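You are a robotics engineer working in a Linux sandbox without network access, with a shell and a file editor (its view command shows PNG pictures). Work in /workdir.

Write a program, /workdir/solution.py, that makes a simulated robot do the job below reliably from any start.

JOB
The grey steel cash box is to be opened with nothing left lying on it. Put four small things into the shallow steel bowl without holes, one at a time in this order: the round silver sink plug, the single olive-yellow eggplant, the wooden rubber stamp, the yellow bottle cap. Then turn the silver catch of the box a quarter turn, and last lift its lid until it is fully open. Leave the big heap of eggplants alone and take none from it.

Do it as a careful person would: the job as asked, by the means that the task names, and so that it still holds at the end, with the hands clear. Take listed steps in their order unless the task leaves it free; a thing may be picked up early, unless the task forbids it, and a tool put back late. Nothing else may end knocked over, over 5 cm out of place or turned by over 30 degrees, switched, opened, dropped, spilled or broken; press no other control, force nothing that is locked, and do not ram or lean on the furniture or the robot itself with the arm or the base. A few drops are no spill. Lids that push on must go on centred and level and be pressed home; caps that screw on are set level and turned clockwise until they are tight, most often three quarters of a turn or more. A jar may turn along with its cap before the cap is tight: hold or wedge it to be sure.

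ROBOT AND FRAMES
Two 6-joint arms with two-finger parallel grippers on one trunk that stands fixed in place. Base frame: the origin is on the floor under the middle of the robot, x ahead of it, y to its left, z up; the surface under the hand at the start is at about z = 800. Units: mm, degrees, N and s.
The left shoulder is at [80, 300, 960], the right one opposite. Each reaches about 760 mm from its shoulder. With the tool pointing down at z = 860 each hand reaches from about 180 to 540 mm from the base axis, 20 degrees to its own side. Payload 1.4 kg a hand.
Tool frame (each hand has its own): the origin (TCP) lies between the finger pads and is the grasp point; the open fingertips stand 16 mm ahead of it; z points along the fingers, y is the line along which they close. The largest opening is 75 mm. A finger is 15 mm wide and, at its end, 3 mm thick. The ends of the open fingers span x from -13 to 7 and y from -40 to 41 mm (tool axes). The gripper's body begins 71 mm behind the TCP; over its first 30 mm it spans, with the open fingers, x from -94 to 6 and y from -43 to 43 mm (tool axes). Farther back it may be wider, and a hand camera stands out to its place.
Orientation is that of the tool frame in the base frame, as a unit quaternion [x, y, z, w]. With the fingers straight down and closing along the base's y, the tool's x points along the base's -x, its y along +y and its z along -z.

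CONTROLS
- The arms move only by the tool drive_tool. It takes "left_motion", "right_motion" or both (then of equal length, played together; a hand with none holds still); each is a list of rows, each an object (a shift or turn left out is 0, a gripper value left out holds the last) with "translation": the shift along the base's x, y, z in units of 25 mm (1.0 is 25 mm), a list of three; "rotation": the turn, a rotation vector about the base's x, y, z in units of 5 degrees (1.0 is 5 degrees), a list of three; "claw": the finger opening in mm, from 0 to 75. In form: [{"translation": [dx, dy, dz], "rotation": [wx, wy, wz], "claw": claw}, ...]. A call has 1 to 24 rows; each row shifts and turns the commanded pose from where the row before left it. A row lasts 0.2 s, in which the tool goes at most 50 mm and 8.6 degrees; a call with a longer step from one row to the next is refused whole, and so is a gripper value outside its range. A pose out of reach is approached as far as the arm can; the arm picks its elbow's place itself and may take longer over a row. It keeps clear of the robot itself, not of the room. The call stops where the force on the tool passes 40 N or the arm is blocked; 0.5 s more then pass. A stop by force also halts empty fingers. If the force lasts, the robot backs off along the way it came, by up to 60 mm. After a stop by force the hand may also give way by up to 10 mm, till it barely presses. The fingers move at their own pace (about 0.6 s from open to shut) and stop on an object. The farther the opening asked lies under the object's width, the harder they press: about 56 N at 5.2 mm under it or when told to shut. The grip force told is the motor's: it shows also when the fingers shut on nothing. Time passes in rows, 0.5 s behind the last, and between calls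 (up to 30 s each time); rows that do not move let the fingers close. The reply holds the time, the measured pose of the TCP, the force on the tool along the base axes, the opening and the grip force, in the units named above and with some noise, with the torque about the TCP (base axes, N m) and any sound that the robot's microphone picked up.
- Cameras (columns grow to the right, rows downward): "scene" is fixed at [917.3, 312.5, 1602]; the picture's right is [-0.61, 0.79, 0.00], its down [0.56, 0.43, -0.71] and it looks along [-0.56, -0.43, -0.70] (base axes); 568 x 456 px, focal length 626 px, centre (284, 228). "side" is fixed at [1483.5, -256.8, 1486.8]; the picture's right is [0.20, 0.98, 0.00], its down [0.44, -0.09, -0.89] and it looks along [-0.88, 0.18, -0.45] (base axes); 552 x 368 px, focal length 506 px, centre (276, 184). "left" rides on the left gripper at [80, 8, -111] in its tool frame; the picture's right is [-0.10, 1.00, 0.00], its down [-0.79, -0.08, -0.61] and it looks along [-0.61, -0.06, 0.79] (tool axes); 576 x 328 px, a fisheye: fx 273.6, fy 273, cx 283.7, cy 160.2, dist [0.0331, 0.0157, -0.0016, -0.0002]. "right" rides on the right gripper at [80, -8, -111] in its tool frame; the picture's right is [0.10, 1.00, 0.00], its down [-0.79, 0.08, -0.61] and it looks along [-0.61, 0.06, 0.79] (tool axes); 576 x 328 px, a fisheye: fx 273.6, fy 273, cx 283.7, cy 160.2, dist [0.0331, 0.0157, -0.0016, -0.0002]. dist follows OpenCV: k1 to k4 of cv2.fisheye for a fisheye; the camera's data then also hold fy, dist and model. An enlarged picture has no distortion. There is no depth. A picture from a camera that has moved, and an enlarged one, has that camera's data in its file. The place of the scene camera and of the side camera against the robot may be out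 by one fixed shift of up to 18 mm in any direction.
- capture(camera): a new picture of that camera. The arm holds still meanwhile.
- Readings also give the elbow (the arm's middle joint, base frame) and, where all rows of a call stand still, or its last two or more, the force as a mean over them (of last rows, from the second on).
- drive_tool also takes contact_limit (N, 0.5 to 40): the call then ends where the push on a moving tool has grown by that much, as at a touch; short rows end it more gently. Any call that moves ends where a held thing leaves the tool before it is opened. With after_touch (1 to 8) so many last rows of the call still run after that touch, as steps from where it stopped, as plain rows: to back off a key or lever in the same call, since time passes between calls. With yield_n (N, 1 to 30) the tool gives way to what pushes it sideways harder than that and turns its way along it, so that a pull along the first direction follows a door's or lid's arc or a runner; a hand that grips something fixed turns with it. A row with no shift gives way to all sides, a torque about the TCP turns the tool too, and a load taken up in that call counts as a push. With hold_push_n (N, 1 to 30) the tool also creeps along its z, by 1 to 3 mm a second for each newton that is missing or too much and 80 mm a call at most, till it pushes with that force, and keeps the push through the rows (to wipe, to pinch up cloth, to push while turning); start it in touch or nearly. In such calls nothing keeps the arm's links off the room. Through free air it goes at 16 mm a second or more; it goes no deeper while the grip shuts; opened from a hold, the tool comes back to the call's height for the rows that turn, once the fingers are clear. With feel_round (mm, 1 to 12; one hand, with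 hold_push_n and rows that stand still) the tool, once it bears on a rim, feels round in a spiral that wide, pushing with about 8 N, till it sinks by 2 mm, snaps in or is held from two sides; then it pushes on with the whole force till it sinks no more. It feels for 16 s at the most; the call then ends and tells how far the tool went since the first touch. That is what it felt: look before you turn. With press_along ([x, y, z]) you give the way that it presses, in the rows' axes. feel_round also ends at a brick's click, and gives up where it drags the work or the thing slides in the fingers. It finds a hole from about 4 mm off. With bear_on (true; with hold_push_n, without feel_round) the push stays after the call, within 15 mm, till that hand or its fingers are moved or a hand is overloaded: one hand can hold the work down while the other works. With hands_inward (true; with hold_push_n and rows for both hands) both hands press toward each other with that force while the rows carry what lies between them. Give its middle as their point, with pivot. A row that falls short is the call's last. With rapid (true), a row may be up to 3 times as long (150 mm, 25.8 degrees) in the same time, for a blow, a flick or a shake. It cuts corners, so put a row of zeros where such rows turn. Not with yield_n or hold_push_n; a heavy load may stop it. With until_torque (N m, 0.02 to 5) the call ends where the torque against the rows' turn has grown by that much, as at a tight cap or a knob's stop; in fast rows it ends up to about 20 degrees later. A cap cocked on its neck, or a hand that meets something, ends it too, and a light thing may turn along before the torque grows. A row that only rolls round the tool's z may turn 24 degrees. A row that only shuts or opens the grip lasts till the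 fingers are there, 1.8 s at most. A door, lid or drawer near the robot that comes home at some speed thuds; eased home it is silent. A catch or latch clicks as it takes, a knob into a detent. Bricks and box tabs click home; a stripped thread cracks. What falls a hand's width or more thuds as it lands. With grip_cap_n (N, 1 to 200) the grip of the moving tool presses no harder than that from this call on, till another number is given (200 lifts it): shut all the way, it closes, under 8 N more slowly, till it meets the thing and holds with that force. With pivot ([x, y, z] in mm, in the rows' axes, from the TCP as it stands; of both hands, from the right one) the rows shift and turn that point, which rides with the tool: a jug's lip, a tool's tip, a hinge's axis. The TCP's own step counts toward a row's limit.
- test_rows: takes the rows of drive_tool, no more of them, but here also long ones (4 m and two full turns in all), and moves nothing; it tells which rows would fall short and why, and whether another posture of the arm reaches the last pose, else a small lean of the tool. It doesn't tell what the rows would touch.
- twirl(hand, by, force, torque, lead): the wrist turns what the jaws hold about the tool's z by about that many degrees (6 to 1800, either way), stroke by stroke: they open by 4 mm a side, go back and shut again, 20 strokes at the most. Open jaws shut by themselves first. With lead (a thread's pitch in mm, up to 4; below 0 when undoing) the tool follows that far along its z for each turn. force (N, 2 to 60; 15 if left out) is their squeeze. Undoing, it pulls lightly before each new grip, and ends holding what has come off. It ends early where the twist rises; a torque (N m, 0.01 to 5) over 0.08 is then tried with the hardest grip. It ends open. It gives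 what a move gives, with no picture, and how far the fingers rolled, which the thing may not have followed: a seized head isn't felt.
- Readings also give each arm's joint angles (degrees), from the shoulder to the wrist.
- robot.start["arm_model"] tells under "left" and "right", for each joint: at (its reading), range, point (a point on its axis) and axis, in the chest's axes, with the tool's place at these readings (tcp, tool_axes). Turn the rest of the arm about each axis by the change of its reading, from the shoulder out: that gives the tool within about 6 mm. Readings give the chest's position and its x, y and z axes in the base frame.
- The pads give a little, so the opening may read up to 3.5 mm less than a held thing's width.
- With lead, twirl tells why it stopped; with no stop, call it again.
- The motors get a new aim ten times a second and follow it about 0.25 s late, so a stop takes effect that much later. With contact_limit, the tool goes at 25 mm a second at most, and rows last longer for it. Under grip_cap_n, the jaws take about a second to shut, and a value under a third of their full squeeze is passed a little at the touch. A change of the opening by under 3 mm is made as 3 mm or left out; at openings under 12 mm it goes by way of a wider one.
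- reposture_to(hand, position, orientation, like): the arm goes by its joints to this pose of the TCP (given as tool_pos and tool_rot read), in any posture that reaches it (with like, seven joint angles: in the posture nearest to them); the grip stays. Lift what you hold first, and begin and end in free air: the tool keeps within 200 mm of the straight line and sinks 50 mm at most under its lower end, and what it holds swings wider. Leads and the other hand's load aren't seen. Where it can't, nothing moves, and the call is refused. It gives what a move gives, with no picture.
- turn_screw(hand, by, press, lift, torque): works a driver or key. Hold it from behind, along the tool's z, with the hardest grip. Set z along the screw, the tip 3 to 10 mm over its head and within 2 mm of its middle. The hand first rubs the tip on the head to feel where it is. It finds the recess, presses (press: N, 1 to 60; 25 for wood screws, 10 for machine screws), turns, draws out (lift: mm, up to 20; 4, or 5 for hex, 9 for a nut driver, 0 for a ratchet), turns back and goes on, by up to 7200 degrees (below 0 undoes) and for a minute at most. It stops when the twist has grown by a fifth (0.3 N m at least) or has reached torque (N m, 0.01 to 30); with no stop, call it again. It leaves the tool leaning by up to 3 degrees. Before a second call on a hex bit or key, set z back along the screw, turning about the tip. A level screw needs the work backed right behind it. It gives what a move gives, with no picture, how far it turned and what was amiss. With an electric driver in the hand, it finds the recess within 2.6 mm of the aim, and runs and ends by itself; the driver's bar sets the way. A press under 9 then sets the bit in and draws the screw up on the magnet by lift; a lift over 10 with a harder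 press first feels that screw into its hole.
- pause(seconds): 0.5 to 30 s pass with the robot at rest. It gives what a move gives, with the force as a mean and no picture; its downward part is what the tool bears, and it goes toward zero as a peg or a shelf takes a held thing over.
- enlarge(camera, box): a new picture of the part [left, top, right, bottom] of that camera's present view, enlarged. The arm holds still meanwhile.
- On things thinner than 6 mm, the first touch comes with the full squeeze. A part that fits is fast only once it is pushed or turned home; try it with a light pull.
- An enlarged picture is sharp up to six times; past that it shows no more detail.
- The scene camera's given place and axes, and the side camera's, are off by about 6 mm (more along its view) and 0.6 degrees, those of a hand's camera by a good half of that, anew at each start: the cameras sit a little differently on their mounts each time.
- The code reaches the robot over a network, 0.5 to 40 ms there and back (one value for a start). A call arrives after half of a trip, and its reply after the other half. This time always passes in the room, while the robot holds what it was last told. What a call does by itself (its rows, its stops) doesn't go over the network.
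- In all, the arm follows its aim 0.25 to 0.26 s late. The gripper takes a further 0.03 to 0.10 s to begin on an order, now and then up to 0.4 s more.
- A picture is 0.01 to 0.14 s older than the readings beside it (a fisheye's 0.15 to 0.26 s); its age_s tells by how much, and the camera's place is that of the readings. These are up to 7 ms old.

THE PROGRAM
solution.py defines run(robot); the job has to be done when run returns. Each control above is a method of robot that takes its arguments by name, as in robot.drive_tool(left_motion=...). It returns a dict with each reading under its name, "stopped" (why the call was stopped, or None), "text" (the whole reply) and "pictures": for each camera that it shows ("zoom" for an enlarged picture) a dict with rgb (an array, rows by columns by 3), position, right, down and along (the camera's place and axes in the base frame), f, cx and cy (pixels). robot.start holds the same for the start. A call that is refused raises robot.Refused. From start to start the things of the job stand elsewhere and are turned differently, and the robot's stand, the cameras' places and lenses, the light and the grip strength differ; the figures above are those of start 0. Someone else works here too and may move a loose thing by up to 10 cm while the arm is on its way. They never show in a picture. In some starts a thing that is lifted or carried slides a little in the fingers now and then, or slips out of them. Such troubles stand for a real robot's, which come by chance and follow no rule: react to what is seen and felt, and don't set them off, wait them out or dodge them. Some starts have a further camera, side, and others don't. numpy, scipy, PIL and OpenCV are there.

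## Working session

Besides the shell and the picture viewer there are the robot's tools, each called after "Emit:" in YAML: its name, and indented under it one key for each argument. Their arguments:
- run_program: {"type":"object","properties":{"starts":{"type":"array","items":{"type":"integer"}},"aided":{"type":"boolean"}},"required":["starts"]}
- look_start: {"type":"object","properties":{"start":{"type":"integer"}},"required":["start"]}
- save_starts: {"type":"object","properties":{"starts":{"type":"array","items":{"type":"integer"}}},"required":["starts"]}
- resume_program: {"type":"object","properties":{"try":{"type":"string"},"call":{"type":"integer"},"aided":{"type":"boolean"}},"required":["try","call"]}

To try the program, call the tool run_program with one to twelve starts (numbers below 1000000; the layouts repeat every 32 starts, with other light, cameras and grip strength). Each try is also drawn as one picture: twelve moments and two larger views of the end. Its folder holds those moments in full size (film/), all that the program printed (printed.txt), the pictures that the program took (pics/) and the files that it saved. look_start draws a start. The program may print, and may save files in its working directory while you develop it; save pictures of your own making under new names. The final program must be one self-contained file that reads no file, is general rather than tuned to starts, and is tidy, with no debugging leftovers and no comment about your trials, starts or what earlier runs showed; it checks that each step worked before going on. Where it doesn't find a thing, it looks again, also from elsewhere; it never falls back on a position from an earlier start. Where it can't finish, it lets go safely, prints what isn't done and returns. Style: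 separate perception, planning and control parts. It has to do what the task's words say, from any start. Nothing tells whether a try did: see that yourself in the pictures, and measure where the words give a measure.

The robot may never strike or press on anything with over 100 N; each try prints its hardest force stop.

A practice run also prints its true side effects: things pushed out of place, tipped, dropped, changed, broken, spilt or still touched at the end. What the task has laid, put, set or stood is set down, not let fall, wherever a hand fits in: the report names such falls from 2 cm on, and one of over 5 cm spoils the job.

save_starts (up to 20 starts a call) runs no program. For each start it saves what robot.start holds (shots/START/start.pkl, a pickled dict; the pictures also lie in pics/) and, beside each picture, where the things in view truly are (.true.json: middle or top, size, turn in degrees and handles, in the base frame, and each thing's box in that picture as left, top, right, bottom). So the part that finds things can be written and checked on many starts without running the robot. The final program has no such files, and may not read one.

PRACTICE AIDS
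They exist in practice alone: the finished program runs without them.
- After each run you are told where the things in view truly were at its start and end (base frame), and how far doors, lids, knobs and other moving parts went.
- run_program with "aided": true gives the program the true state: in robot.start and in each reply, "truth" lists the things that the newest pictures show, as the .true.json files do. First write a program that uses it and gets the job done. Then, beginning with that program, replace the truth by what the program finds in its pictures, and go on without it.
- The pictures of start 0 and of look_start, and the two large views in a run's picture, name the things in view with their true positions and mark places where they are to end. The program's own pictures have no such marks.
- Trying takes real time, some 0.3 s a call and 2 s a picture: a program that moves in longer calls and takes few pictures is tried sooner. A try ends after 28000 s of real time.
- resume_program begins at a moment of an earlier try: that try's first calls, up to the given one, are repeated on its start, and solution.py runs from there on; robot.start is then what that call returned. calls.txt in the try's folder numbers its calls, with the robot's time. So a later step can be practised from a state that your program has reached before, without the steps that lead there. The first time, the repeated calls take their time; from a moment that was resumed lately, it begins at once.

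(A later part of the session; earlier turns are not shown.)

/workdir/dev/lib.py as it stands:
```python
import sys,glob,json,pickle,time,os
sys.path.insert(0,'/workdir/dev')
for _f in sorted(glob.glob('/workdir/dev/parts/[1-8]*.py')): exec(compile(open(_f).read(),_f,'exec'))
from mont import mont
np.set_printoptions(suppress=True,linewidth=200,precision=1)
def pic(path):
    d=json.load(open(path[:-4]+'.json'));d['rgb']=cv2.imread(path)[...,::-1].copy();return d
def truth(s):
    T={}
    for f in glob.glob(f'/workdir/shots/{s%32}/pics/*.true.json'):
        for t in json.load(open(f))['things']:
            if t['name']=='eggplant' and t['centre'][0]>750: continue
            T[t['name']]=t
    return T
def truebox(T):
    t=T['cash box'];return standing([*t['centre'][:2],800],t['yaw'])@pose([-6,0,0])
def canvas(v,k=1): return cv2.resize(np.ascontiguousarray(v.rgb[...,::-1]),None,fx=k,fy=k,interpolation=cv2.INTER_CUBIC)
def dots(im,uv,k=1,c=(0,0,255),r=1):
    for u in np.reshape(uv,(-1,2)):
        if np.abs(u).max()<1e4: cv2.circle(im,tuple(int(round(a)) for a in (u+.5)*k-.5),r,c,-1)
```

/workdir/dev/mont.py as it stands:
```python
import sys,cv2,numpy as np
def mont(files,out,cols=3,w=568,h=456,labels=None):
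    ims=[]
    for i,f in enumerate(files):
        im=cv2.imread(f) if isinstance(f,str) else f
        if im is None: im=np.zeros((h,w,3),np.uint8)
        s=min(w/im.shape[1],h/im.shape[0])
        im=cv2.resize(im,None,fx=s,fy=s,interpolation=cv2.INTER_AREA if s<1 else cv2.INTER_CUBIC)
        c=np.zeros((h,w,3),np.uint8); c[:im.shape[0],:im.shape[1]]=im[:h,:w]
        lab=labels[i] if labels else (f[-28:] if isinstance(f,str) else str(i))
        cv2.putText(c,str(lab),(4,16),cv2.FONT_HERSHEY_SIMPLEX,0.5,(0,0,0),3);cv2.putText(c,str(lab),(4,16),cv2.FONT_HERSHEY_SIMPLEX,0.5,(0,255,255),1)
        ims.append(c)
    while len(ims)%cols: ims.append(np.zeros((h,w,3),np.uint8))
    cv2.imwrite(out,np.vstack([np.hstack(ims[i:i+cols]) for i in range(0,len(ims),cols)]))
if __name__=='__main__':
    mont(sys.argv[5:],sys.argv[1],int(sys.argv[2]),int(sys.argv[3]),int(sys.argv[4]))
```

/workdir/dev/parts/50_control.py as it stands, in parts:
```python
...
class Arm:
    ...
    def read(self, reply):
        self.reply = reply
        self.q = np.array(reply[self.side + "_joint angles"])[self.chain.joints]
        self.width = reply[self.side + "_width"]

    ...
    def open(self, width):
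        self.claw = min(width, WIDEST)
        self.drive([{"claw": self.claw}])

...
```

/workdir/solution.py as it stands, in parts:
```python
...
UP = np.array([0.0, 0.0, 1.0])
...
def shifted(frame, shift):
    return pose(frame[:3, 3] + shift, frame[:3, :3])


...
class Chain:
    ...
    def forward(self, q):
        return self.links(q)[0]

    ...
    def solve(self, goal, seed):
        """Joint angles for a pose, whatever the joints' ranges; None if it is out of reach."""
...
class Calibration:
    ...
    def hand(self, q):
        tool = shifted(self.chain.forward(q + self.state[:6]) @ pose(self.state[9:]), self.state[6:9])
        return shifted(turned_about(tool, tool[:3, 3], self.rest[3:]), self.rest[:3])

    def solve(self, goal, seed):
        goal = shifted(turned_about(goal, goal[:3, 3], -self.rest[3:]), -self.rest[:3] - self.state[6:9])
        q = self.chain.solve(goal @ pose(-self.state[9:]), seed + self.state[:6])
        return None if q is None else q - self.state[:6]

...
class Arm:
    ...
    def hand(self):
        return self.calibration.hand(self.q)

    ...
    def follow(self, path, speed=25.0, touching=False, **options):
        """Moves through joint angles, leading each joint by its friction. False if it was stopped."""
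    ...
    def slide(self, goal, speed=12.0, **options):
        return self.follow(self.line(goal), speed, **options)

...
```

Emit:
run_program:
  starts: [3,5,7,9,11,13,15,17,19,21,28,31]
  aided: true

```text
start 3: the program ran to its end; ended at 232 s after 218 calls; force stops 0; side effects: none; picture: runs/007_start3/film.png
truly, at the start (base frame, mm): plug middle [497.0, -18.0, 880.0], turned -90.0 degrees; scale bowl middle [520.0, -232.0, 822.0], turned -89.0 degrees; eggplant middle [487.0, 96.0, 894.0], turned -121.0 degrees; rubber stamp middle [555.0, 52.0, 906.0], turned -120.0 degrees; lid middle [442.0, 46.0, 873.0], turned -90.0 degrees; cash box catch middle [507.0, -68.0, 873.0], turned to 0.0 degrees (shut 0.0, open 90.0); cash box lid middle [489.0, 28.0, 865.0], turned to -0.0 degrees (shut 0.0, open 100.0); cash box middle [487.0, 24.0, 834.0], turned -120.0 degrees
truly, at the end (base frame, mm): plug middle [505.0, -205.0, 817.0], turned -99.0 degrees; scale bowl middle [520.0, -232.0, 822.0], turned -89.0 degrees; eggplant middle [580.0, -238.0, 825.0], turned -169.0 degrees; rubber stamp middle [536.0, -257.0, 843.0], turned -147.0 degrees; lid middle [476.0, -252.0, 810.0], turned -104.0 degrees; cash box catch middle [497.0, -72.0, 873.0], turned to 90.0 degrees (shut 0.0, open 90.0); cash box lid middle [537.0, 108.0, 940.0], turned to 100.0 degrees (shut 0.0, open 100.0); cash box middle [488.0, 24.0, 834.0], turned -120.0 degrees
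truly, parts that move: cash box catch turns from 0 (shut) to 90 (open) degrees: 0 at the start, 0 to 90 on the way, 90 at the end; cash box lid turns from 0 (shut) to 100 (open) degrees: -0 at the start, -0 to 100 on the way, 100 at the end; right low cupboard door turns from 0 (shut) to 108 (open) degrees: 0 at the start, 0 to 0 on the way, 0 at the end
catch 90.0 lid 100.0

start 5: the program ran to its end; ended at 214 s after 199 calls; force stops 0; side effects: none; picture: runs/007_start5/film.png
truly, at the start (base frame, mm): plug middle [497.0, 32.0, 880.0], turned -90.0 degrees; scale bowl middle [589.0, -222.0, 822.0], turned -175.0 degrees; eggplant middle [487.0, 146.0, 894.0], turned -121.0 degrees; rubber stamp middle [555.0, 102.0, 906.0], turned -120.0 degrees; lid middle [442.0, 96.0, 873.0], turned -90.0 degrees; cash box catch middle [507.0, -18.0, 873.0], turned to 0.0 degrees (shut 0.0, open 90.0); cash box lid middle [489.0, 78.0, 865.0], turned to -0.0 degrees (shut 0.0, open 100.0); cash box middle [487.0, 74.0, 834.0], turned -120.0 degrees
truly, at the end (base frame, mm): plug middle [578.0, -195.0, 817.0], turned -104.0 degrees; scale bowl middle [589.0, -222.0, 822.0], turned -175.0 degrees; eggplant middle [631.0, -213.0, 831.0], turned -159.0 degrees; rubber stamp middle [595.0, -251.0, 843.0], turned -149.0 degrees; lid middle [543.0, -237.0, 810.0], turned -126.0 degrees; cash box catch middle [501.0, -12.0, 873.0], turned to 87.6 degrees (shut 0.0, open 90.0); cash box lid middle [542.0, 167.0, 940.0], turned to 100.0 degrees (shut 0.0, open 100.0); cash box middle [492.0, 83.0, 834.0], turned -120.0 degrees
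truly, parts that move: cash box catch turns from 0 (shut) to 90 (open) degrees: 0 at the start, 0 to 87.6 on the way, 87.6 at the end; cash box lid turns from 0 (shut) to 100 (open) degrees: -0 at the start, -0 to 100 on the way, 100 at the end
catch 87.6 lid 100.0

start 7: the program ran to its end; ended at 233 s after 223 calls; force stops 0; side effects: none; picture: runs/007_start7/film.png
truly, at the start (base frame, mm): plug middle [397.0, -18.0, 880.0], turned -90.0 degrees; scale bowl middle [453.0, -220.0, 822.0], turned -85.0 degrees; eggplant middle [387.0, 96.0, 894.0], turned -121.0 degrees; rubber stamp middle [455.0, 52.0, 906.0], turned -120.0 degrees; lid middle [342.0, 46.0, 873.0], turned -90.0 degrees; cash box catch middle [407.0, -68.0, 873.0], turned to 0.0 degrees (shut 0.0, open 90.0); cash box lid middle [389.0, 28.0, 865.0], turned to -0.0 degrees (shut 0.0, open 100.0); cash box middle [387.0, 24.0, 834.0], turned -120.0 degrees; weathered board middle [748.0, -477.0, 808.0], turned -95.0 degrees; clear bag middle [808.0, 189.0, 854.0], its own corners [[663.0, 210.0, 856.0], [692.0, 102.0, 857.0], [951.0, 168.0, 854.0], [922.0, 273.0, 838.0]], 99% lying open; clear bag middle [810.0, 150.0, 860.0], its own corners [[705.0, 242.0, 854.0], [668.0, 144.0, 858.0], [919.0, 61.0, 864.0], [948.0, 167.0, 861.0]], 95% lying open; cardboard box middle [816.0, 153.0, 868.0], turned -90.0 degrees
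truly, at the end (base frame, mm): plug middle [440.0, -195.0, 817.0], turned -102.0 degrees; scale bowl middle [452.0, -221.0, 822.0], turned -83.0 degrees; eggplant middle [502.0, -239.0, 817.0], turned 159.0 degrees; rubber stamp middle [458.0, -247.0, 843.0], turned -149.0 degrees; lid middle [406.0, -231.0, 810.0], turned -148.0 degrees; cash box catch middle [398.0, -71.0, 873.0], turned to 90.0 degrees (shut 0.0, open 90.0); cash box lid middle [436.0, 109.0, 940.0], turned to 100.0 degrees (shut 0.0, open 100.0); cash box middle [388.0, 24.0, 834.0], turned -120.0 degrees
truly, parts that move: cash box catch turns from 0 (shut) to 90 (open) degrees: 0 at the start, 0 to 90 on the way, 90 at the end; cash box lid turns from 0 (shut) to 100 (open) degrees: -0 at the start, -0 to 100 on the way, 100 at the end
catch 90.0 lid 100.0

start 9: the program ran to its end; ended at 213 s after 201 calls; force stops 0; side effects: none; picture: runs/007_start9/film.png
truly, at the start (base frame, mm): plug middle [397.0, 32.0, 880.0], turned -90.0 degrees; scale bowl middle [486.0, -210.0, 822.0], turned -18.0 degrees; eggplant middle [387.0, 146.0, 894.0], turned -121.0 degrees; rubber stamp middle [455.0, 102.0, 906.0], turned -120.0 degrees; lid middle [342.0, 96.0, 873.0], turned -90.0 degrees; cash box catch middle [407.0, -18.0, 873.0], turned to 0.0 degrees (shut 0.0, open 90.0); cash box lid middle [389.0, 78.0, 865.0], turned to -0.0 degrees (shut 0.0, open 100.0); cash box middle [387.0, 74.0, 834.0], turned -120.0 degrees; weathered board middle [748.0, -427.0, 808.0], turned -95.0 degrees; dotted cloth middle [531.0, -702.0, 837.0], its own corners [[396.0, -572.0, 801.0], [411.0, -817.0, 801.0], [658.0, -837.0, 801.0], [658.0, -560.0, 801.0]], 55%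 lying open; cardboard box middle [816.0, 203.0, 868.0], turned -90.0 degrees
truly, at the end (base frame, mm): plug middle [471.0, -182.0, 817.0], turned -107.0 degrees; scale bowl middle [486.0, -210.0, 822.0], turned -18.0 degrees; eggplant middle [528.0, -188.0, 831.0], turned -164.0 degrees; rubber stamp middle [504.0, -230.0, 843.0], turned -154.0 degrees; lid middle [447.0, -240.0, 810.0], turned -133.0 degrees; cash box catch middle [397.0, -21.0, 873.0], turned to 90.0 degrees (shut 0.0, open 90.0); cash box lid middle [436.0, 159.0, 940.0], turned to 100.0 degrees (shut 0.0, open 100.0); cash box middle [387.0, 74.0, 834.0], turned -120.0 degrees
truly, parts that move: cash box catch turns from 0 (shut) to 90 (open) degrees: 0 at the start, 0 to 90 on the way, 90 at the end; cash box lid turns from 0 (shut) to 100 (open) degrees: -0 at the start, -0 to 100 on the way, 100 at the end
catch 90.0 lid 100.0

start 11: the program ran to its end; ended at 217 s after 199 calls; force stops 0; side effects: none; picture: runs/007_start11/film.png
truly, at the start (base frame, mm): plug middle [447.0, 32.0, 880.0], turned -90.0 degrees; scale bowl middle [507.0, -193.0, 822.0], turned -109.0 degrees; eggplant middle [437.0, 146.0, 894.0], turned -121.0 degrees; rubber stamp middle [505.0, 102.0, 906.0], turned -120.0 degrees; lid middle [392.0, 96.0, 873.0], turned -90.0 degrees; cash box catch middle [457.0, -18.0, 873.0], turned to 0.0 degrees (shut 0.0, open 90.0); cash box lid middle [439.0, 78.0, 865.0], turned to -0.0 degrees (shut 0.0, open 100.0); cash box middle [437.0, 74.0, 834.0], turned -120.0 degrees; weathered board middle [798.0, -427.0, 808.0], turned -95.0 degrees; dotted cloth middle [581.0, -702.0, 837.0], its own corners [[446.0, -572.0, 801.0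], [461.0, -817.0, 801.0], [708.0, -837.0, 801.0], [708.0, -560.0, 801.0]], 55% lying open
truly, at the end (base frame, mm): plug middle [495.0, -167.0, 817.0], turned -101.0 degrees; scale bowl middle [507.0, -193.0, 822.0], turned -109.0 degrees; eggplant middle [561.0, -210.0, 817.0], turned 172.0 degrees; rubber stamp middle [515.0, -222.0, 843.0], turned -150.0 degrees; lid middle [461.0, -211.0, 810.0], turned -146.0 degrees; cash box catch middle [447.0, -21.0, 873.0], turned to 90.0 degrees (shut 0.0, open 90.0); cash box lid middle [486.0, 159.0, 940.0], turned to 100.0 degrees (shut 0.0, open 100.0); cash box middle [437.0, 74.0, 834.0], turned -120.0 degrees
truly, parts that move: cash box catch turns from 0 (shut) to 90 (open) degrees: 0 at the start, 0 to 90 on the way, 90 at the end; cash box lid turns from 0 (shut) to 100 (open) degrees: -0 at the start, -0 to 100 on the way, 100 at the end
catch 90.0 lid 100.0

start 13: the program ran to its end; ended at 210 s after 192 calls; force stops 0; side effects: none; picture: runs/007_start13/film.png
truly, at the start (base frame, mm): plug middle [447.0, 32.0, 880.0], turned -90.0 degrees; scale bowl middle [517.0, -204.0, 822.0], turned 31.0 degrees; eggplant middle [437.0, 146.0, 894.0], turned -121.0 degrees; rubber stamp middle [505.0, 102.0, 906.0], turned -120.0 degrees; lid middle [392.0, 96.0, 873.0], turned -90.0 degrees; cash box catch middle [457.0, -18.0, 873.0], turned to 0.0 degrees (shut 0.0, open 90.0); cash box lid middle [439.0, 78.0, 865.0], turned to -0.0 degrees (shut 0.0, open 100.0); cash box middle [437.0, 74.0, 834.0], turned -120.0 degrees; weathered board middle [798.0, -427.0, 808.0], turned -95.0 degrees; dotted cloth middle [581.0, -702.0, 837.0], its own corners [[446.0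, -572.0, 801.0], [461.0, -817.0, 801.0], [708.0, -837.0, 801.0], [708.0, -560.0, 801.0]], 55% lying open
truly, at the end (base frame, mm): plug middle [505.0, -179.0, 817.0], turned -103.0 degrees; scale bowl middle [517.0, -204.0, 822.0], turned 31.0 degrees; eggplant middle [540.0, -153.0, 817.0], turned -129.0 degrees; rubber stamp middle [536.0, -236.0, 843.0], turned -151.0 degrees; lid middle [472.0, -226.0, 812.0], turned -127.0 degrees; cash box catch middle [447.0, -18.0, 873.0], turned to 90.0 degrees (shut 0.0, open 90.0); cash box lid middle [488.0, 161.0, 940.0], turned to 100.0 degrees (shut 0.0, open 100.0); cash box middle [438.0, 77.0, 834.0], turned -120.0 degrees
truly, parts that move: cash box catch turns from 0 (shut) to 90 (open) degrees: 0 at the start, 0 to 90 on the way, 90 at the end; cash box lid turns from 0 (shut) to 100 (open) degrees: -0 at the start, -0 to 100 on the way, 100 at the end
catch 90.0 lid 100.0

start 15: the program ran to its end; ended at 216 s after 199 calls; force stops 0; side effects: none; picture: runs/007_start15/film.png
truly, at the start (base frame, mm): plug middle [447.0, -18.0, 880.0], turned -90.0 degrees; scale bowl middle [502.0, -257.0, 822.0], turned 0.0 degrees; eggplant middle [437.0, 96.0, 894.0], turned -121.0 degrees; rubber stamp middle [505.0, 52.0, 906.0], turned -120.0 degrees; lid middle [392.0, 46.0, 873.0], turned -90.0 degrees; cash box catch middle [457.0, -68.0, 873.0], turned to 0.0 degrees (shut 0.0, open 90.0); cash box lid middle [439.0, 28.0, 865.0], turned to -0.0 degrees (shut 0.0, open 100.0); cash box middle [437.0, 24.0, 834.0], turned -120.0 degrees; weathered board middle [798.0, -477.0, 808.0], turned -95.0 degrees
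truly, at the end (base frame, mm): plug middle [495.0, -231.0, 817.0], turned -103.0 degrees; scale bowl middle [502.0, -257.0, 822.0], turned 0.0 degrees; eggplant middle [547.0, -246.0, 831.0], turned -167.0 degrees; rubber stamp middle [515.0, -286.0, 843.0], turned -151.0 degrees; lid middle [456.0, -277.0, 812.0], turned -130.0 degrees; cash box catch middle [447.0, -71.0, 873.0], turned to 90.0 degrees (shut 0.0, open 90.0); cash box lid middle [486.0, 109.0, 940.0], turned to 100.0 degrees (shut 0.0, open 100.0); cash box middle [437.0, 24.0, 834.0], turned -120.0 degrees
truly, parts that move: cash box catch turns from 0 (shut) to 90 (open) degrees: 0 at the start, 0 to 90 on the way, 90 at the end; cash box lid turns from 0 (shut) to 100 (open) degrees: -0 at the start, -0 to 100 on the way, 100 at the end
catch 90.0 lid 100.0

start 17: the program ran to its end; ended at 238 s after 220 calls; force stops 0; side effects: none; picture: runs/007_start17/film.png
truly, at the start (base frame, mm): plug middle [497.0, -18.0, 880.0], turned -90.0 degrees; scale bowl middle [597.0, -266.0, 822.0], turned -173.0 degrees; eggplant middle [487.0, 96.0, 894.0], turned -121.0 degrees; rubber stamp middle [555.0, 52.0, 906.0], turned -120.0 degrees; lid middle [442.0, 46.0, 873.0], turned -90.0 degrees; cash box catch middle [507.0, -68.0, 873.0], turned to 0.0 degrees (shut 0.0, open 90.0); cash box lid middle [489.0, 28.0, 865.0], turned to -0.0 degrees (shut 0.0, open 100.0); cash box middle [487.0, 24.0, 834.0], turned -120.0 degrees
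truly, at the end (base frame, mm): plug middle [588.0, -242.0, 817.0], turned -104.0 degrees; scale bowl middle [600.0, -263.0, 822.0], turned -172.0 degrees; eggplant middle [650.0, -283.0, 819.0], turned 176.0 degrees; rubber stamp middle [600.0, -292.0, 843.0], turned -171.0 degrees; lid middle [547.0, -273.0, 813.0], turned -129.0 degrees; cash box catch middle [504.0, -62.0, 873.0], turned to 90.0 degrees (shut 0.0, open 90.0); cash box lid middle [543.0, 118.0, 940.0], turned to 100.0 degrees (shut 0.0, open 100.0); cash box middle [494.0, 34.0, 834.0], turned -120.0 degrees
truly, parts that move: cash box catch turns from 0 (shut) to 90 (open) degrees: 0 at the start, 0 to 90 on the way, 90 at the end; cash box lid turns from 0 (shut) to 100 (open) degrees: -0 at the start, -0 to 100 on the way, 100 at the end
catch 90.0 lid 100.0

start 19: the program ran to its end; ended at 215 s after 204 calls; force stops 0; side effects: none; picture: runs/007_start19/film.png
truly, at the start (base frame, mm): plug middle [397.0, 32.0, 880.0], turned -90.0 degrees; scale bowl middle [477.0, -192.0, 822.0], turned -162.0 degrees; eggplant middle [387.0, 146.0, 894.0], turned -121.0 degrees; rubber stamp middle [455.0, 102.0, 906.0], turned -120.0 degrees; lid middle [342.0, 96.0, 873.0], turned -90.0 degrees; cash box catch middle [407.0, -18.0, 873.0], turned to 0.0 degrees (shut 0.0, open 90.0); cash box lid middle [389.0, 78.0, 865.0], turned to -0.0 degrees (shut 0.0, open 100.0); cash box middle [387.0, 74.0, 834.0], turned -120.0 degrees; weathered board middle [748.0, -427.0, 808.0], turned -95.0 degrees; clear bag middle [808.0, 239.0, 854.0], its own corners [[663.0, 260.0, 856.0], [692.0, 152.0, 857.0], [951.0, 218.0, 854.0], [922.0, 323.0, 838.0]], 99% lying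 open; clear bag middle [810.0, 200.0, 860.0], its own corners [[705.0, 292.0, 854.0], [668.0, 194.0, 858.0], [919.0, 111.0, 864.0], [948.0, 217.0, 861.0]], 95% lying open; dotted cloth middle [531.0, -702.0, 837.0], its own corners [[396.0, -572.0, 801.0], [411.0, -817.0, 801.0], [658.0, -837.0, 801.0], [658.0, -560.0, 801.0]], 55% lying open; cardboard box middle [816.0, 203.0, 868.0], turned -90.0 degrees; welded bag block middle [821.0, 183.0, 818.0], turned -90.0 degrees; welded bag block middle [825.0, 185.0, 842.0], turned -88.0 degrees
truly, at the end (base frame, mm): plug middle [467.0, -166.0, 817.0], turned -104.0 degrees; scale bowl middle [477.0, -191.0, 822.0], turned -161.0 degrees; eggplant middle [519.0, -158.0, 831.0], turned -159.0 degrees; rubber stamp middle [498.0, -211.0, 843.0], turned -151.0 degrees; lid middle [441.0, -224.0, 810.0], turned -130.0 degrees; cash box catch middle [397.0, -21.0, 873.0], turned to 90.0 degrees (shut 0.0, open 90.0); cash box lid middle [436.0, 159.0, 940.0], turned to 100.0 degrees (shut 0.0, open 100.0); cash box middle [387.0, 74.0, 834.0], turned -120.0 degrees
truly, parts that move: cash box catch turns from 0 (shut) to 90 (open) degrees: 0 at the start, 0 to 90 on the way, 90 at the end; cash box lid turns from 0 (shut) to 100 (open) degrees: -0 at the start, -0 to 100 on the way, 100 at the end
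catch 90.0 lid 100.0

start 21: the program ran to its end; ended at 216 s after 202 calls; force stops 0; side effects: none; picture: runs/007_start21/film.png
truly, at the start (base frame, mm): plug middle [447.0, 32.0, 880.0], turned -90.0 degrees; scale bowl middle [545.0, -207.0, 822.0], turned -105.0 degrees; eggplant middle [437.0, 146.0, 894.0], turned -121.0 degrees; rubber stamp middle [505.0, 102.0, 906.0], turned -120.0 degrees; lid middle [392.0, 96.0, 873.0], turned -90.0 degrees; cash box catch middle [457.0, -18.0, 873.0], turned to 0.0 degrees (shut 0.0, open 90.0); cash box lid middle [439.0, 78.0, 865.0], turned to -0.0 degrees (shut 0.0, open 100.0); cash box middle [437.0, 74.0, 834.0], turned -120.0 degrees; weathered board middle [798.0, -427.0, 808.0], turned -95.0 degrees; dotted cloth middle [581.0, -702.0, 837.0], its own corners [[446.0, -572.0, 801.0], [461.0, -817.0, 801.0], [708.0, -837.0, 801.0], [708.0, -560.0, 801.0]], 55% lying open
truly, at the end (base frame, mm): plug middle [531.0, -181.0, 817.0], turned -104.0 degrees; scale bowl middle [545.0, -207.0, 822.0], turned -105.0 degrees; eggplant middle [563.0, -151.0, 818.0], turned -135.0 degrees; rubber stamp middle [563.0, -233.0, 843.0], turned -151.0 degrees; lid middle [498.0, -227.0, 812.0], turned -130.0 degrees; cash box catch middle [448.0, -18.0, 873.0], turned to 89.8 degrees (shut 0.0, open 90.0); cash box lid middle [488.0, 162.0, 940.0], turned to 100.0 degrees (shut 0.0, open 100.0); cash box middle [439.0, 77.0, 834.0], turned -120.0 degrees
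truly, parts that move: cash box catch turns from 0 (shut) to 90 (open) degrees: 0 at the start, 0 to 89.8 on the way, 89.8 at the end; cash box lid turns from 0 (shut) to 100 (open) degrees: -0 at the start, -0 to 100 on the way, 100 at the end
catch 89.8 lid 100.0

start 28: the program ran to its end; ended at 218 s after 201 calls; force stops 0; side effects: none; picture: runs/007_start28/film.png
truly, at the start (base frame, mm): plug middle [447.0, -18.0, 880.0], turned -90.0 degrees; scale bowl middle [472.0, -258.0, 822.0], turned -171.0 degrees; eggplant middle [437.0, 96.0, 894.0], turned -121.0 degrees; rubber stamp middle [505.0, 52.0, 906.0], turned -120.0 degrees; lid middle [392.0, 46.0, 873.0], turned -90.0 degrees; cash box catch middle [457.0, -68.0, 873.0], turned to 0.0 degrees (shut 0.0, open 90.0); cash box lid middle [439.0, 28.0, 865.0], turned to -0.0 degrees (shut 0.0, open 100.0); cash box middle [437.0, 24.0, 834.0], turned -120.0 degrees; weathered board middle [798.0, -477.0, 808.0], turned -95.0 degrees
truly, at the end (base frame, mm): plug middle [466.0, -234.0, 817.0], turned -119.0 degrees; scale bowl middle [471.0, -260.0, 822.0], turned -170.0 degrees; eggplant middle [532.0, -271.0, 823.0], turned -161.0 degrees; rubber stamp middle [486.0, -286.0, 843.0], turned -171.0 degrees; lid middle [433.0, -288.0, 810.0], turned -128.0 degrees; cash box catch middle [447.0, -67.0, 873.0], turned to 89.7 degrees (shut 0.0, open 90.0); cash box lid middle [488.0, 112.0, 940.0], turned to 100.0 degrees (shut 0.0, open 100.0); cash box middle [439.0, 28.0, 834.0], turned -121.0 degrees
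truly, parts that move: cash box catch turns from 0 (shut) to 90 (open) degrees: 0 at the start, 0 to 89.7 on the way, 89.7 at the end; cash box lid turns from 0 (shut) to 100 (open) degrees: -0 at the start, -0 to 100 on the way, 100 at the end
catch 89.7 lid 100.0

start 31: the program ran to its end; ended at 234 s after 218 calls; force stops 0; side effects: none; picture: runs/007_start31/film.png
truly, at the start (base frame, mm): plug middle [447.0, -18.0, 880.0], turned -90.0 degrees; scale bowl middle [484.0, -230.0, 822.0], turned 100.0 degrees; eggplant middle [437.0, 96.0, 894.0], turned -121.0 degrees; rubber stamp middle [505.0, 52.0, 906.0], turned -120.0 degrees; lid middle [392.0, 46.0, 873.0], turned -90.0 degrees; cash box catch middle [457.0, -68.0, 873.0], turned to 0.0 degrees (shut 0.0, open 90.0); cash box lid middle [439.0, 28.0, 865.0], turned to -0.0 degrees (shut 0.0, open 100.0); cash box middle [437.0, 24.0, 834.0], turned -120.0 degrees; weathered board middle [798.0, -477.0, 808.0], turned -95.0 degrees
truly, at the end (base frame, mm): plug middle [472.0, -203.0, 817.0], turned -100.0 degrees; scale bowl middle [484.0, -230.0, 822.0], turned 100.0 degrees; eggplant middle [527.0, -214.0, 831.0], turned -158.0 degrees; rubber stamp middle [502.0, -258.0, 843.0], turned -148.0 degrees; lid middle [445.0, -260.0, 810.0], turned -127.0 degrees; cash box catch middle [447.0, -69.0, 873.0], turned to 90.0 degrees (shut 0.0, open 90.0); cash box lid middle [487.0, 110.0, 940.0], turned to 100.0 degrees (shut 0.0, open 100.0); cash box middle [438.0, 26.0, 834.0], turned -120.0 degrees
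truly, parts that move: cash box catch turns from 0 (shut) to 90 (open) degrees: 0 at the start, 0 to 90 on the way, 90 at the end; cash box lid turns from 0 (shut) to 100 (open) degrees: -0 at the start, -0 to 100 on the way, 100 at the end
catch 90.0 lid 100.0
```

```bash
cd /workdir; grep -e moved -e LOST -e TOPP runs/007_start*/log.txt | cut -c10-150 | awk '{print}' | head -60; python3 - <<'E'
import glob,re,numpy as np
for d in sorted(glob.glob('runs/00[67]_*')):
    L=open(d+'/log.txt').read().split('\n')
    at=[l.split(']')[0][4:] for l in L if l.startswith('at ')]
    dn=[l.split(']')[0][6:] for l in L if l.startswith('down ')]
    lk=[tuple(l.split()[-2:]) for l in L if l.startswith('look')]
    f=lambda X:[round(float(np.linalg.norm([float(x) for x in a.split()])),1) for a in X]
    print(d[5:],'at',f(at),'dn',f(dn),' '.join(a+'/'+b for a,b in lk))
E
```

```text
start11/log.txt:   moved plug [447.   32.  866.5] [446.   34.  867.5] 0 t 30.2
start11/log.txt:   moved cap [392.   96.  866.5] [391.   96.  870.5] 0 t 120.2
start11/log.txt:   moved eggplant [ 548. -183.  802.] [ 561. -210.  790.] 98 t 132.7
start13/log.txt:   moved plug [447.   32.  866.5] [446.   34.  866.5] 0 t 30.6
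start13/log.txt:   moved eggplant [ 540. -155.  791.] [ 540. -153.  790.] 100 t 78.6
start13/log.txt:   moved box [440.   79.2 800. ] [441.   82.2 800. ]  t 209.9
start15/log.txt:   moved stamp [505.  52. 867.] [503.  54. 867.] 0 t 91.0
start15/log.txt:   moved cap [392.   46.  866.5] [390.   47.  867.5] 0 t 118.5
start17/log.txt:   moved plug [ 586.  -244.   803.5] [ 588.  -242.   803.5] 0 t 73.9
start17/log.txt:   moved bowl [ 597. -266.  800.] [ 600. -263.  800.]  t 73.9
start17/log.txt:   moved cap [442.   46.  866.5] [440.   48.  867.5] 0 t 118.4
start17/log.txt:   moved box [491.   29.2 800. ] [497.   39.2 800. ]  t 238.3
start21/log.txt:   moved plug [447.   32.  866.5] [446.   34.  866.5] 0 t 32.9
start21/log.txt:   moved cap [392.   96.  866.5] [392.   97.  868.5] 0 t 122.5
start21/log.txt:   moved box [440.   79.2 800. ] [442.   82.2 800. ]  t 215.8
start28/log.txt:   moved plug [447.  -18.  866.5] [446.  -16.  867.5] 0 t 31.1
start28/log.txt:   moved stamp [505.  52. 867.] [504.  53. 871.] 1 t 91.6
start28/log.txt:   moved cap [392.   46.  866.5] [390.   48.  867.5] 0 t 118.5
start28/log.txt:   moved plug [ 467.  -232.   803.5] [ 466.  -234.   803.5] 0 t 131.4
start28/log.txt:   moved eggplant [ 517. -248.  803.] [ 532. -271.  796.] 76 t 131.4
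start28/log.txt:   moved bowl [ 472. -258.  800.] [ 471. -260.  800.]  t 131.4
start28/log.txt:   moved box [440.   29.2 800. ] [442.1  33.1 800. ]  t 217.9
start3/log.txt:   moved stamp [555.  52. 867.] [553.  54. 867.] 0 t 86.5
start3/log.txt:   moved cap [442.   46.  866.5] [440.   48.  867.5] 0 t 114.9
start31/log.txt:   moved plug [447.  -18.  866.5] [446.  -16.  866.5] 0 t 29.6
start31/log.txt:   moved stamp [505.  52. 867.] [504.  54. 867.] 0 t 87.1
start31/log.txt:   moved box [440.   29.2 800. ] [441.   31.2 800. ]  t 234.3
start5/log.txt:   moved plug [497.   32.  866.5] [496.   35.  867.5] 0 t 31.1
start5/log.txt:   moved stamp [555. 102. 867.] [553. 103. 867.] 0 t 90.0
start5/log.txt:   moved cap [442.   96.  866.5] [440.   98.  867.5] 0 t 118.7
start5/log.txt:   moved box [490.   79.2 800. ] [495.   88.2 800. ]  t 214.2
start7/log.txt:   moved plug [397.  -18.  866.5] [396.  -16.  866.5] 0 t 31.1
start7/log.txt:   moved eggplant [387.  96. 867.] [388.  94. 867.] 13 t 59.1
start7/log.txt:   moved stamp [455.  52. 867.] [454.  52. 869.] 0 t 88.0
start7/log.txt:   moved cap [342.   46.  866.5] [340.   47.  867.5] 0 t 114.9
start7/log.txt:   moved plug [ 442.  -194.   803.5] [ 440.  -195.   803.5] 0 t 126.5
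start7/log.txt:   moved eggplant [ 498. -209.  802.] [ 502. -239.  790.] 99 t 126.5
start9/log.txt:   moved cap [342.   96.  866.5] [340.   97.  867.5] 0 t 118.8
006_start1 at [1.5, 0.4, 12.4, 1.3] dn [3.0, 6.5, 1.8, 4.0] 88/119 104/135 113/157 48/71 35/49 74/117 121/155 47/80 64/112
006_start2 at [1.6, 1.4, 2.5, 1.8] dn [1.7, 1.7, 5.9, 3.1] 110/131 124/138 100/116 46/70 20/26 78/97 142/156 57/88 69/112
007_start11 at [1.0, 2.6, 6.4, 2.2] dn [3.2, 2.6, 3.4, 5.2] 106/125 123/141 73/112 41/61 33/45 69/88 106/135 65/112
007_start13 at [0.9, 2.2, 4.9, 0.9] dn [1.5, 3.7, 4.2, 4.1] 108/131 121/141 77/110 44/63 37/48 71/90 130/155 64/110
007_start15 at [2.1, 1.0, 1.2, 0.9] dn [4.0, 2.7, 3.1, 1.1] 113/134 119/138 65/108 44/66 29/45 62/91 113/141 64/110
007_start17 at [0.9, 0.8, 3.7, 0.7] dn [2.7, 2.1, 1.6, 3.6] 118/141 114/141 22/110 45/70 33/46 70/103 129/155 52/89 65/112
007_start19 at [2.8, 2.0, 3.8, 1.7] dn [3.6, 3.6, 4.9, 3.7] 111/133 128/144 77/118 43/63 35/48 74/89 121/147 67/113
007_start21 at [1.0, 2.3, 2.4, 2.8] dn [3.0, 3.0, 1.3, 2.4] 100/125 124/141 75/110 41/62 36/48 68/91 125/154 62/110
007_start28 at [1.6, 1.4, 6.4, 0.6] dn [4.5, 0.8, 2.5, 3.1] 98/118 120/138 84/118 43/66 32/47 65/90 100/127 65/109
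007_start3 at [3.1, 0.7, 7.5, 1.5] dn [2.1, 3.8, 3.9, 3.7] 104/127 119/142 73/108 45/67 32/45 70/100 137/155 57/90 66/111
007_start31 at [0.9, 0.4, 1.0, 1.9] dn [1.1, 4.0, 2.2, 4.2] 99/124 116/136 68/111 44/66 31/46 67/97 102/134 49/78 62/110
007_start5 at [1.3, 0.8, 9.6, 1.8] dn [6.8, 3.2, 2.4, 2.6] 103/125 119/138 76/107 43/66 20/28 73/97 130/155 67/113
007_start7 at [1.8, 5.3, 3.2, 0.9] dn [3.6, 5.8, 3.2, 2.3] 102/130 126/145 72/113 44/66 34/51 65/89 108/130 51/80 62/109
007_start9 at [2.6, 1.9, 4.4, 0.9] dn [1.7, 2.3, 1.9, 1.9] 98/118 122/145 74/115 41/63 34/51 78/99 102/129 64/113
```

```bash
cd /workdir; cat > /tmp/c.py <<'E'
exec(open('/workdir/dev/lib.py').read())
def show(d,t0,t1):
    L=pickle.load(open(d+'/calls.pkl','rb'));q0=None
    for n,kw,r,T in L:
        if n!='drive_tool': continue
        q=np.array(r['right_joint angles'])[[0,1,3,4,5,6]];p=np.array(r['right_tool_pos'])
        if t0<r['t']<t1 and 'right_motion' in kw:
            m=kw['right_motion'];c=sum(np.array(x.get('translation',[0,0,0.])) for x in m)*25;w=sum(np.array(x.get('rotation',[0,0,0.])) for x in m)*5
            print(r['t'],len(m),'cmd',c,w,'got',p-p0,'dq',np.array2string(q-q0,precision=2),'q',q,r['right_contact_force'],r['right_width'])
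        q0,p0=q,p
show('runs/006_start1',80,92);print();show('runs/007_start5',80,92)
E
python3 /tmp/c.py; grep -A4 '== stamp' runs/006_start1/log.txt
```

```text
81.3 1 cmd [0. 0. 0.] [0. 0. 0.] got [-0.7  1.7  1.5] dq [ 0.1 -0.2  0.2 -0.2 -0.2 -0.1] q [37.4 48.6 42.2 46.5 93.8 -2.2] [4.8, 4.0, 0.8] 57.0
83.1 6 cmd [ 13.8  11.2 -38.3] [-0.1  0.4 -0.8] got [ 13.    9.7 -29.1] dq [ 0.1  3.9 -0.2 -4.3  0.4  0.5] q [37.5 52.5 42.  42.2 94.2 -1.7] [6.2, 4.0, 2.1] 57.0
83.9 1 cmd [-2.9 -4.9 -8.4] [-1.2  1.6  0.8] got [-0.8 -2.4 -3.7] dq [-0.3  0.2  0.1  0.6 -0.4 -0.4] q [37.2 52.7 42.1 42.8 93.8 -2.1] [1.2, 2.0, 1.7] 57.0
85.2 4 cmd [  5.2   8.1 -13.7] [ 0.4 -0.5 -0.6] got [  4.    6.3 -15.4] dq [ 0.3  2.  -0.2 -2.   0.3  0.4] q [37.5 54.7 41.9 40.8 94.1 -1.7] [2.0, 0.8, 1.9] 57.0
86.0 1 cmd [-1.3 -5.2 -2.5] [-0.9  1.   0.6] got [-1.1 -3.5 -4. ] dq [-0.2  1.2 -2.   2.3 -0.2 -0.4] q [37.3 55.9 39.9 43.1 93.9 -2.1] [4.8, 4.6, 1.8] 57.0
86.8 1 cmd [-0.3  4.  10.4] [ 1.5 -1.5 -0.4] got [-1.5  0.8 -8.6] dq [ 0.1 -0.5  2.8 -2.1  0.   0.2] q [37.4 55.4 42.7 41.  93.9 -1.9] [-2.3, -2.8, -1.9] 57.0
89.7 3 cmd [0. 0. 0.] [0. 0. 0.] got [0.5 1.  3.9] dq [ 0.1 -0.6  0.6 -0.7  0.   0.1] q [37.5 54.8 43.3 40.3 93.9 -1.8] [3.3, 1.1, 0.5] 29.5
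91.2 5 cmd [-1.4  0.4 24.9] [-0.1  0.2  0. ] got [-1.1 -0.9 34.1] dq [  0.    1.3 -10.    8.2   0.    0. ] q [37.5 56.1 33.3 48.5 93.9 -1.8] [-5.6, -5.5, -2.9] 29.5

80.7 1 cmd [0. 0. 0.] [0. 0. 0.] got [0.8 0.8 0. ] dq [ 0.1  0.1 -0.2 -0.3  0.   0. ] q [39.4 45.6 53.5 30.2 90.1  1.1] [-1.3, -1.0, 0.7] 57.0
82.4 6 cmd [ 17.4   3.1 -38.5] [-1.7  0.2 -0.5] got [ 14.7   6.6 -37.3] dq [-0.3  6.4 -3.8 -1.2  0.5 -0.4] q [39.1 52.  49.7 29.  90.6  0.7] [1.4, 1.4, 0.6] 57.0
83.1 1 cmd [-7.9  3.3  2.8] [0.6 0.7 0.8] got [-2.7  2.5 -0.2] dq [ 0.3 -0.1  0.2  0.  -0.3  0. ] q [39.4 51.9 49.9 29.  90.3  0.7] [1.8, 1.7, 0.4] 57.0
84.4 4 cmd [ 10.3   1.8 -18.9] [ 0.   0.4 -0.7] got [  3.9   1.6 -18.8] dq [-0.3  2.6 -1.1 -0.6 -0.3  0.4] q [39.1 54.5 48.8 28.4 90.   1.1] [-5.9, -5.5, -0.9] 57.0
85.7 4 cmd [ 0.8  3.  11.6] [-0.1 -1.8  0.4] got [3.4 4.3 7. ] dq [ 0.3  0.  -0.8 -0.7  0.3 -0.4] q [39.4 54.5 48.  27.7 90.3  0.7] [-0.6, 0.4, -0.2] 57.0
87.0 4 cmd [-3.5 -9.3 -7.4] [-1.   1.9 -0.8] got [ -3.5  -7.6 -10.5] dq [-0.3 -0.2  1.6  0.7  0.3  0.1] q [39.1 54.3 49.6 28.4 90.6  0.8] [5.1, 5.0, 1.2] 57.0
90.0 3 cmd [0. 0. 0.] [0. 0. 0.] got [-1.2 -1.6 -1.8] dq [0.  0.  0.2 0.3 0.  0.1] q [39.1 54.3 49.8 28.7 90.6  0.9] [-1.6, -1.4, 0.0] 29.8
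91.5 5 cmd [ 0.3  0.3 21. ] [-0.3  0.5 -0.1] got [ 0.7 -0.6 28.3] dq [-0.1  0.7 -7.9  7.2  0.  -0.1] q [39.  55.  41.9 35.9 90.6  0.8] [-6.2, -4.4, -1.4] 29.8
== stamp [553.5  51.  928.8] lean 40.0 [37.5 54.7 41.9 41.1 94.  -1.9] 40.0
look [-0.3  0.6 -0.6  0.  -0.   0.1] 35 49
   moved eggplant [ 623. -276.  790.] [ 621. -276.  789.] 106 t 79.7
at [ -2.4  -1.4 -12.1] ([-2.3, -2.8, -1.9], [-0.01, -0.09, 0.0], 57.0, 0.1, None, 86.8)
grip ([3.3, 1.1, 0.5], [-0.02, -0.04, 0.0], 29.5, 14.5, None, 89.7)
```

```bash
cd /workdir; cat > dev/exp1.py <<'E'

import time
def run(robot):
    np.set_printoptions(suppress=True,linewidth=200,precision=2)
    arm=Arm(robot,'right');out=[]
    g=np.array([37.5,54.7,41.9,41.1,94.,-1.9]);G=shifted(arm.chain.forward(g),60*UP)
    arm.slide(shifted(arm.hand,160*UP),25);arm.follow([arm.chain.solve(shifted(G,50*UP),g)],30)
    def watch(tag,n,dt):
        row=[]
        for i in range(n):
            if dt>=0.5: arm.read(robot.pause(seconds=dt))
            elif i: time.sleep(dt);arm.read(robot.enlarge(camera='side',box=[0,0,30,30]))
            out.append(f"{tag} {arm.reply['t']} {arm.q} {arm.hand[:3,3]} aim-q {arm.aim-arm.q}")
    watch('A',5,0.5)
    arm.slide(G);watch('B',14,0.1);watch('B',4,0.5)
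    arm.slide(shifted(G,-8*UP),12);watch('C',14,0.1);watch('C',4,0.5)
    arm.slide(shifted(G,40*UP),5);watch('D',1,0.1);watch('D',3,0.5)
    arm.slide(G,4);watch('E',1,0.1);watch('E',3,0.5)
    open('log.txt','w').write('\n'.join(out))
E
cat dev/parts/[1-5]*.py dev/exp1.py > solution.py
```

```text
(no output)
```

Emit:
run_program:
  starts: [1]
  aided: true

```text
start 1: the program crashed; ended at 0 s after 0 calls; force stops 0; side effects: none; picture: runs/008_start1/film.png
truly, at the start (base frame, mm): plug middle [461.0, -22.0, 880.0], turned -1.0 degrees; scale bowl middle [575.0, -255.0, 822.0], turned -145.0 degrees; eggplant middle [487.0, 96.0, 894.0], turned -121.0 degrees; rubber stamp middle [555.0, 52.0, 906.0], turned -120.0 degrees; lid middle [442.0, 46.0, 873.0], turned -90.0 degrees; cash box catch middle [507.0, -68.0, 873.0], turned to 0.0 degrees (shut 0.0, open 90.0); cash box lid middle [489.0, 28.0, 865.0], turned to -0.0 degrees (shut 0.0, open 100.0); cash box middle [487.0, 24.0, 834.0], turned -120.0 degrees
truly, at the end (base frame, mm): plug middle [461.0, -22.0, 880.0], turned -1.0 degrees; scale bowl middle [575.0, -255.0, 822.0], turned -145.0 degrees; eggplant middle [487.0, 96.0, 894.0], turned -121.0 degrees; rubber stamp middle [555.0, 52.0, 906.0], turned -120.0 degrees; lid middle [442.0, 46.0, 873.0], turned -90.0 degrees; cash box catch middle [507.0, -68.0, 873.0], turned to 0.0 degrees (shut 0.0, open 90.0); cash box lid middle [489.0, 28.0, 865.0], turned to -0.0 degrees (shut 0.0, open 100.0); cash box middle [487.0, 24.0, 834.0], turned -120.0 degrees
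truly, parts that move: cash box catch turns from 0 (shut) to 90 (open) degrees: 0 at the start, 0 to 0 on the way, 0 at the end; cash box lid turns from 0 (shut) to 100 (open) degrees: -0 at the start, -0 to -0 on the way, -0 at the end
Traceback (most recent call last):
  File "solution.py", line 856, in run
    arm.slide(shifted(arm.hand,160*UP),25);arm.follow([arm.chain.solve(shifted(G,50*UP),g)],30)
    ~~~~~~~~~^^^^^^^^^^^^^^^^^^^^^^^^^^^^^
  File "solution.py", line 829, in slide
    return self.follow(self.line(goal), speed, **options)
                       ~~~~~~~~~^^^^^^
  File "solution.py", line 825, in line
    raise Trouble("a pose is out of reach")
<run_path>.Trouble: a pose is out of reach
```

```bash
cd /workdir; cat runs/008_start1/log.txt
```

```text
cat: runs/008_start1/log.txt: No such file or directory
```

```bash
cd /workdir; sed -i 's/arm.slide(shifted(arm.hand,160\*UP),25);arm.follow(\[arm.chain.solve/arm.slide(shifted(arm.hand,80*UP),25);q=arm.chain.solve(shifted(G,50*UP),g);q[0]=0;arm.follow([q],30);arm.follow([arm.chain.solve/' dev/exp1.py; cat dev/parts/[1-5]*.py dev/exp1.py > solution.py
```

```text
(no output)
```

Emit:
run_program:
  starts: [1]
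  aided: true

```text
start 1: the program crashed; ended at 2 s after 1 calls; force stops 0; side effects: none; picture: runs/009_start1/film.png
truly, at the start (base frame, mm): plug middle [461.0, -22.0, 880.0], turned -1.0 degrees; scale bowl middle [575.0, -255.0, 822.0], turned -145.0 degrees; eggplant middle [487.0, 96.0, 894.0], turned -121.0 degrees; rubber stamp middle [555.0, 52.0, 906.0], turned -120.0 degrees; lid middle [442.0, 46.0, 873.0], turned -90.0 degrees; cash box catch middle [507.0, -68.0, 873.0], turned to 0.0 degrees (shut 0.0, open 90.0); cash box lid middle [489.0, 28.0, 865.0], turned to -0.0 degrees (shut 0.0, open 100.0); cash box middle [487.0, 24.0, 834.0], turned -120.0 degrees
truly, at the end (base frame, mm): plug middle [461.0, -22.0, 880.0], turned -1.0 degrees; scale bowl middle [575.0, -255.0, 822.0], turned -145.0 degrees; eggplant middle [487.0, 96.0, 894.0], turned -121.0 degrees; rubber stamp middle [555.0, 52.0, 906.0], turned -120.0 degrees; lid middle [442.0, 46.0, 873.0], turned -90.0 degrees; cash box catch middle [507.0, -68.0, 873.0], turned to 0.0 degrees (shut 0.0, open 90.0); cash box lid middle [489.0, 28.0, 865.0], turned to -0.0 degrees (shut 0.0, open 100.0); cash box middle [487.0, 24.0, 834.0], turned -120.0 degrees
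truly, parts that move: cash box catch turns from 0 (shut) to 90 (open) degrees: 0 at the start, 0 to 0 on the way, 0 at the end; cash box lid turns from 0 (shut) to 100 (open) degrees: -0 at the start, -0 to -0 on the way, -0 at the end
Traceback (most recent call last):
  File "solution.py", line 856, in run
    arm.slide(shifted(arm.hand,80*UP),25);q=arm.chain.solve(shifted(G,50*UP),g);q[0]=0;arm.follow([q],30);arm.follow([arm.chain.solve(shifted(G,50*UP),g)],30)
                                                                                ~^^^
TypeError: 'NoneType' object does not support item assignment
```

```bash
cd /workdir; cat runs/009_start1/log.txt | sed 's/  */ /g'
```

```text
cat: runs/009_start1/log.txt: No such file or directory
```

```bash
cd /workdir; python3 - <<'E'
s=open('dev/exp1.py').read()
a=s.index("    g=np.array");b=s.index("    def watch")
s=s[:a]+"""    g=np.array([5,54.7,41.9,41.1,94.,-1.9]);G=arm.chain.forward(g)
    arm.slide(shifted(arm.hand,80*UP),25);arm.follow([arm.chain.solve(shifted(G,[-20,0,40]),g)],30)
"""+s[b:].replace("shifted(G,40*UP)","shifted(G,[-20,0,40])")
open('dev/exp1.py','w').write(s)
E
cat dev/parts/[1-5]*.py dev/exp1.py > solution.py
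```

```text
(no output)
```

Emit:
run_program:
  starts: [1]
  aided: true

```text
start 1: the program crashed; ended at 12 s after 9 calls; force stops 0; side effects: none; picture: runs/010_start1/film.png
truly, at the start (base frame, mm): plug middle [461.0, -22.0, 880.0], turned -1.0 degrees; scale bowl middle [575.0, -255.0, 822.0], turned -145.0 degrees; eggplant middle [487.0, 96.0, 894.0], turned -121.0 degrees; rubber stamp middle [555.0, 52.0, 906.0], turned -120.0 degrees; lid middle [442.0, 46.0, 873.0], turned -90.0 degrees; cash box catch middle [507.0, -68.0, 873.0], turned to 0.0 degrees (shut 0.0, open 90.0); cash box lid middle [489.0, 28.0, 865.0], turned to -0.0 degrees (shut 0.0, open 100.0); cash box middle [487.0, 24.0, 834.0], turned -120.0 degrees
truly, at the end (base frame, mm): plug middle [461.0, -22.0, 880.0], turned -1.0 degrees; scale bowl middle [575.0, -255.0, 822.0], turned -145.0 degrees; eggplant middle [487.0, 96.0, 894.0], turned -121.0 degrees; rubber stamp middle [555.0, 52.0, 906.0], turned -120.0 degrees; lid middle [442.0, 46.0, 873.0], turned -90.0 degrees; cash box catch middle [507.0, -68.0, 873.0], turned to 0.0 degrees (shut 0.0, open 90.0); cash box lid middle [489.0, 28.0, 865.0], turned to -0.0 degrees (shut 0.0, open 100.0); cash box middle [487.0, 24.0, 834.0], turned -120.0 degrees; weathered board middle [848.0, -477.0, 808.0], turned -95.0 degrees; pink rag middle [965.0, -379.0, 809.0], its own corners [[898.0, -343.0, 801.0], [903.0, -437.0, 801.0], [1048.0, -404.0, 801.0], [1036.0, -311.0, 801.0]], 46% lying open; eggplant middle [984.0, -231.0, 818.0], turned -106.0 degrees; eggplant middle [1042.0, -265.0, 823.0], turned 99.0 degrees; started bag middle [1037.0, -157.0, 813.0], its own corners [[1148.0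, -71.0, 819.0], [1053.0, -19.0, 842.0], [942.0, -246.0, 822.0], [1024.0, -288.0, 808.0]], 88% lying open; eggplant middle [1014.0, -480.0, 819.0], turned 11.0 degrees; eggplant middle [1079.0, -310.0, 820.0], turned 22.0 degrees; eggplant middle [1071.0, -253.0, 821.0], turned -49.0 degrees
truly, parts that move: cash box catch turns from 0 (shut) to 90 (open) degrees: 0 at the start, 0 to 0 on the way, 0 at the end; cash box lid turns from 0 (shut) to 100 (open) degrees: -0 at the start, -0 to -0 on the way, -0 at the end
Traceback (most recent call last):
  File "solution.py", line 864, in run
    arm.slide(G);watch('B',14,0.1);watch('B',4,0.5)
                 ~~~~~^^^^^^^^^^^^
  File "solution.py", line 861, in watch
    elif i: time.sleep(dt);arm.read(robot.enlarge(camera='side',box=[0,0,30,30]))
                           ~~~~~~~~^^^^^^^^^^^^^^^^^^^^^^^^^^^^^^^^^^^^^^^^^^^^^^
  File "solution.py", line 773, in read
    self.q = np.array(reply[self.side + "_joint angles"])[self.chain.joints]
                      ~~~~~^^^^^^^^^^^^^^^^^^^^^^^^^^^^^
KeyError: 'right_joint angles'
```

```bash
cd /workdir; cat runs/010_start1/log.txt | sed 's/  */ /g'
```

```text
cat: runs/010_start1/log.txt: No such file or directory
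```

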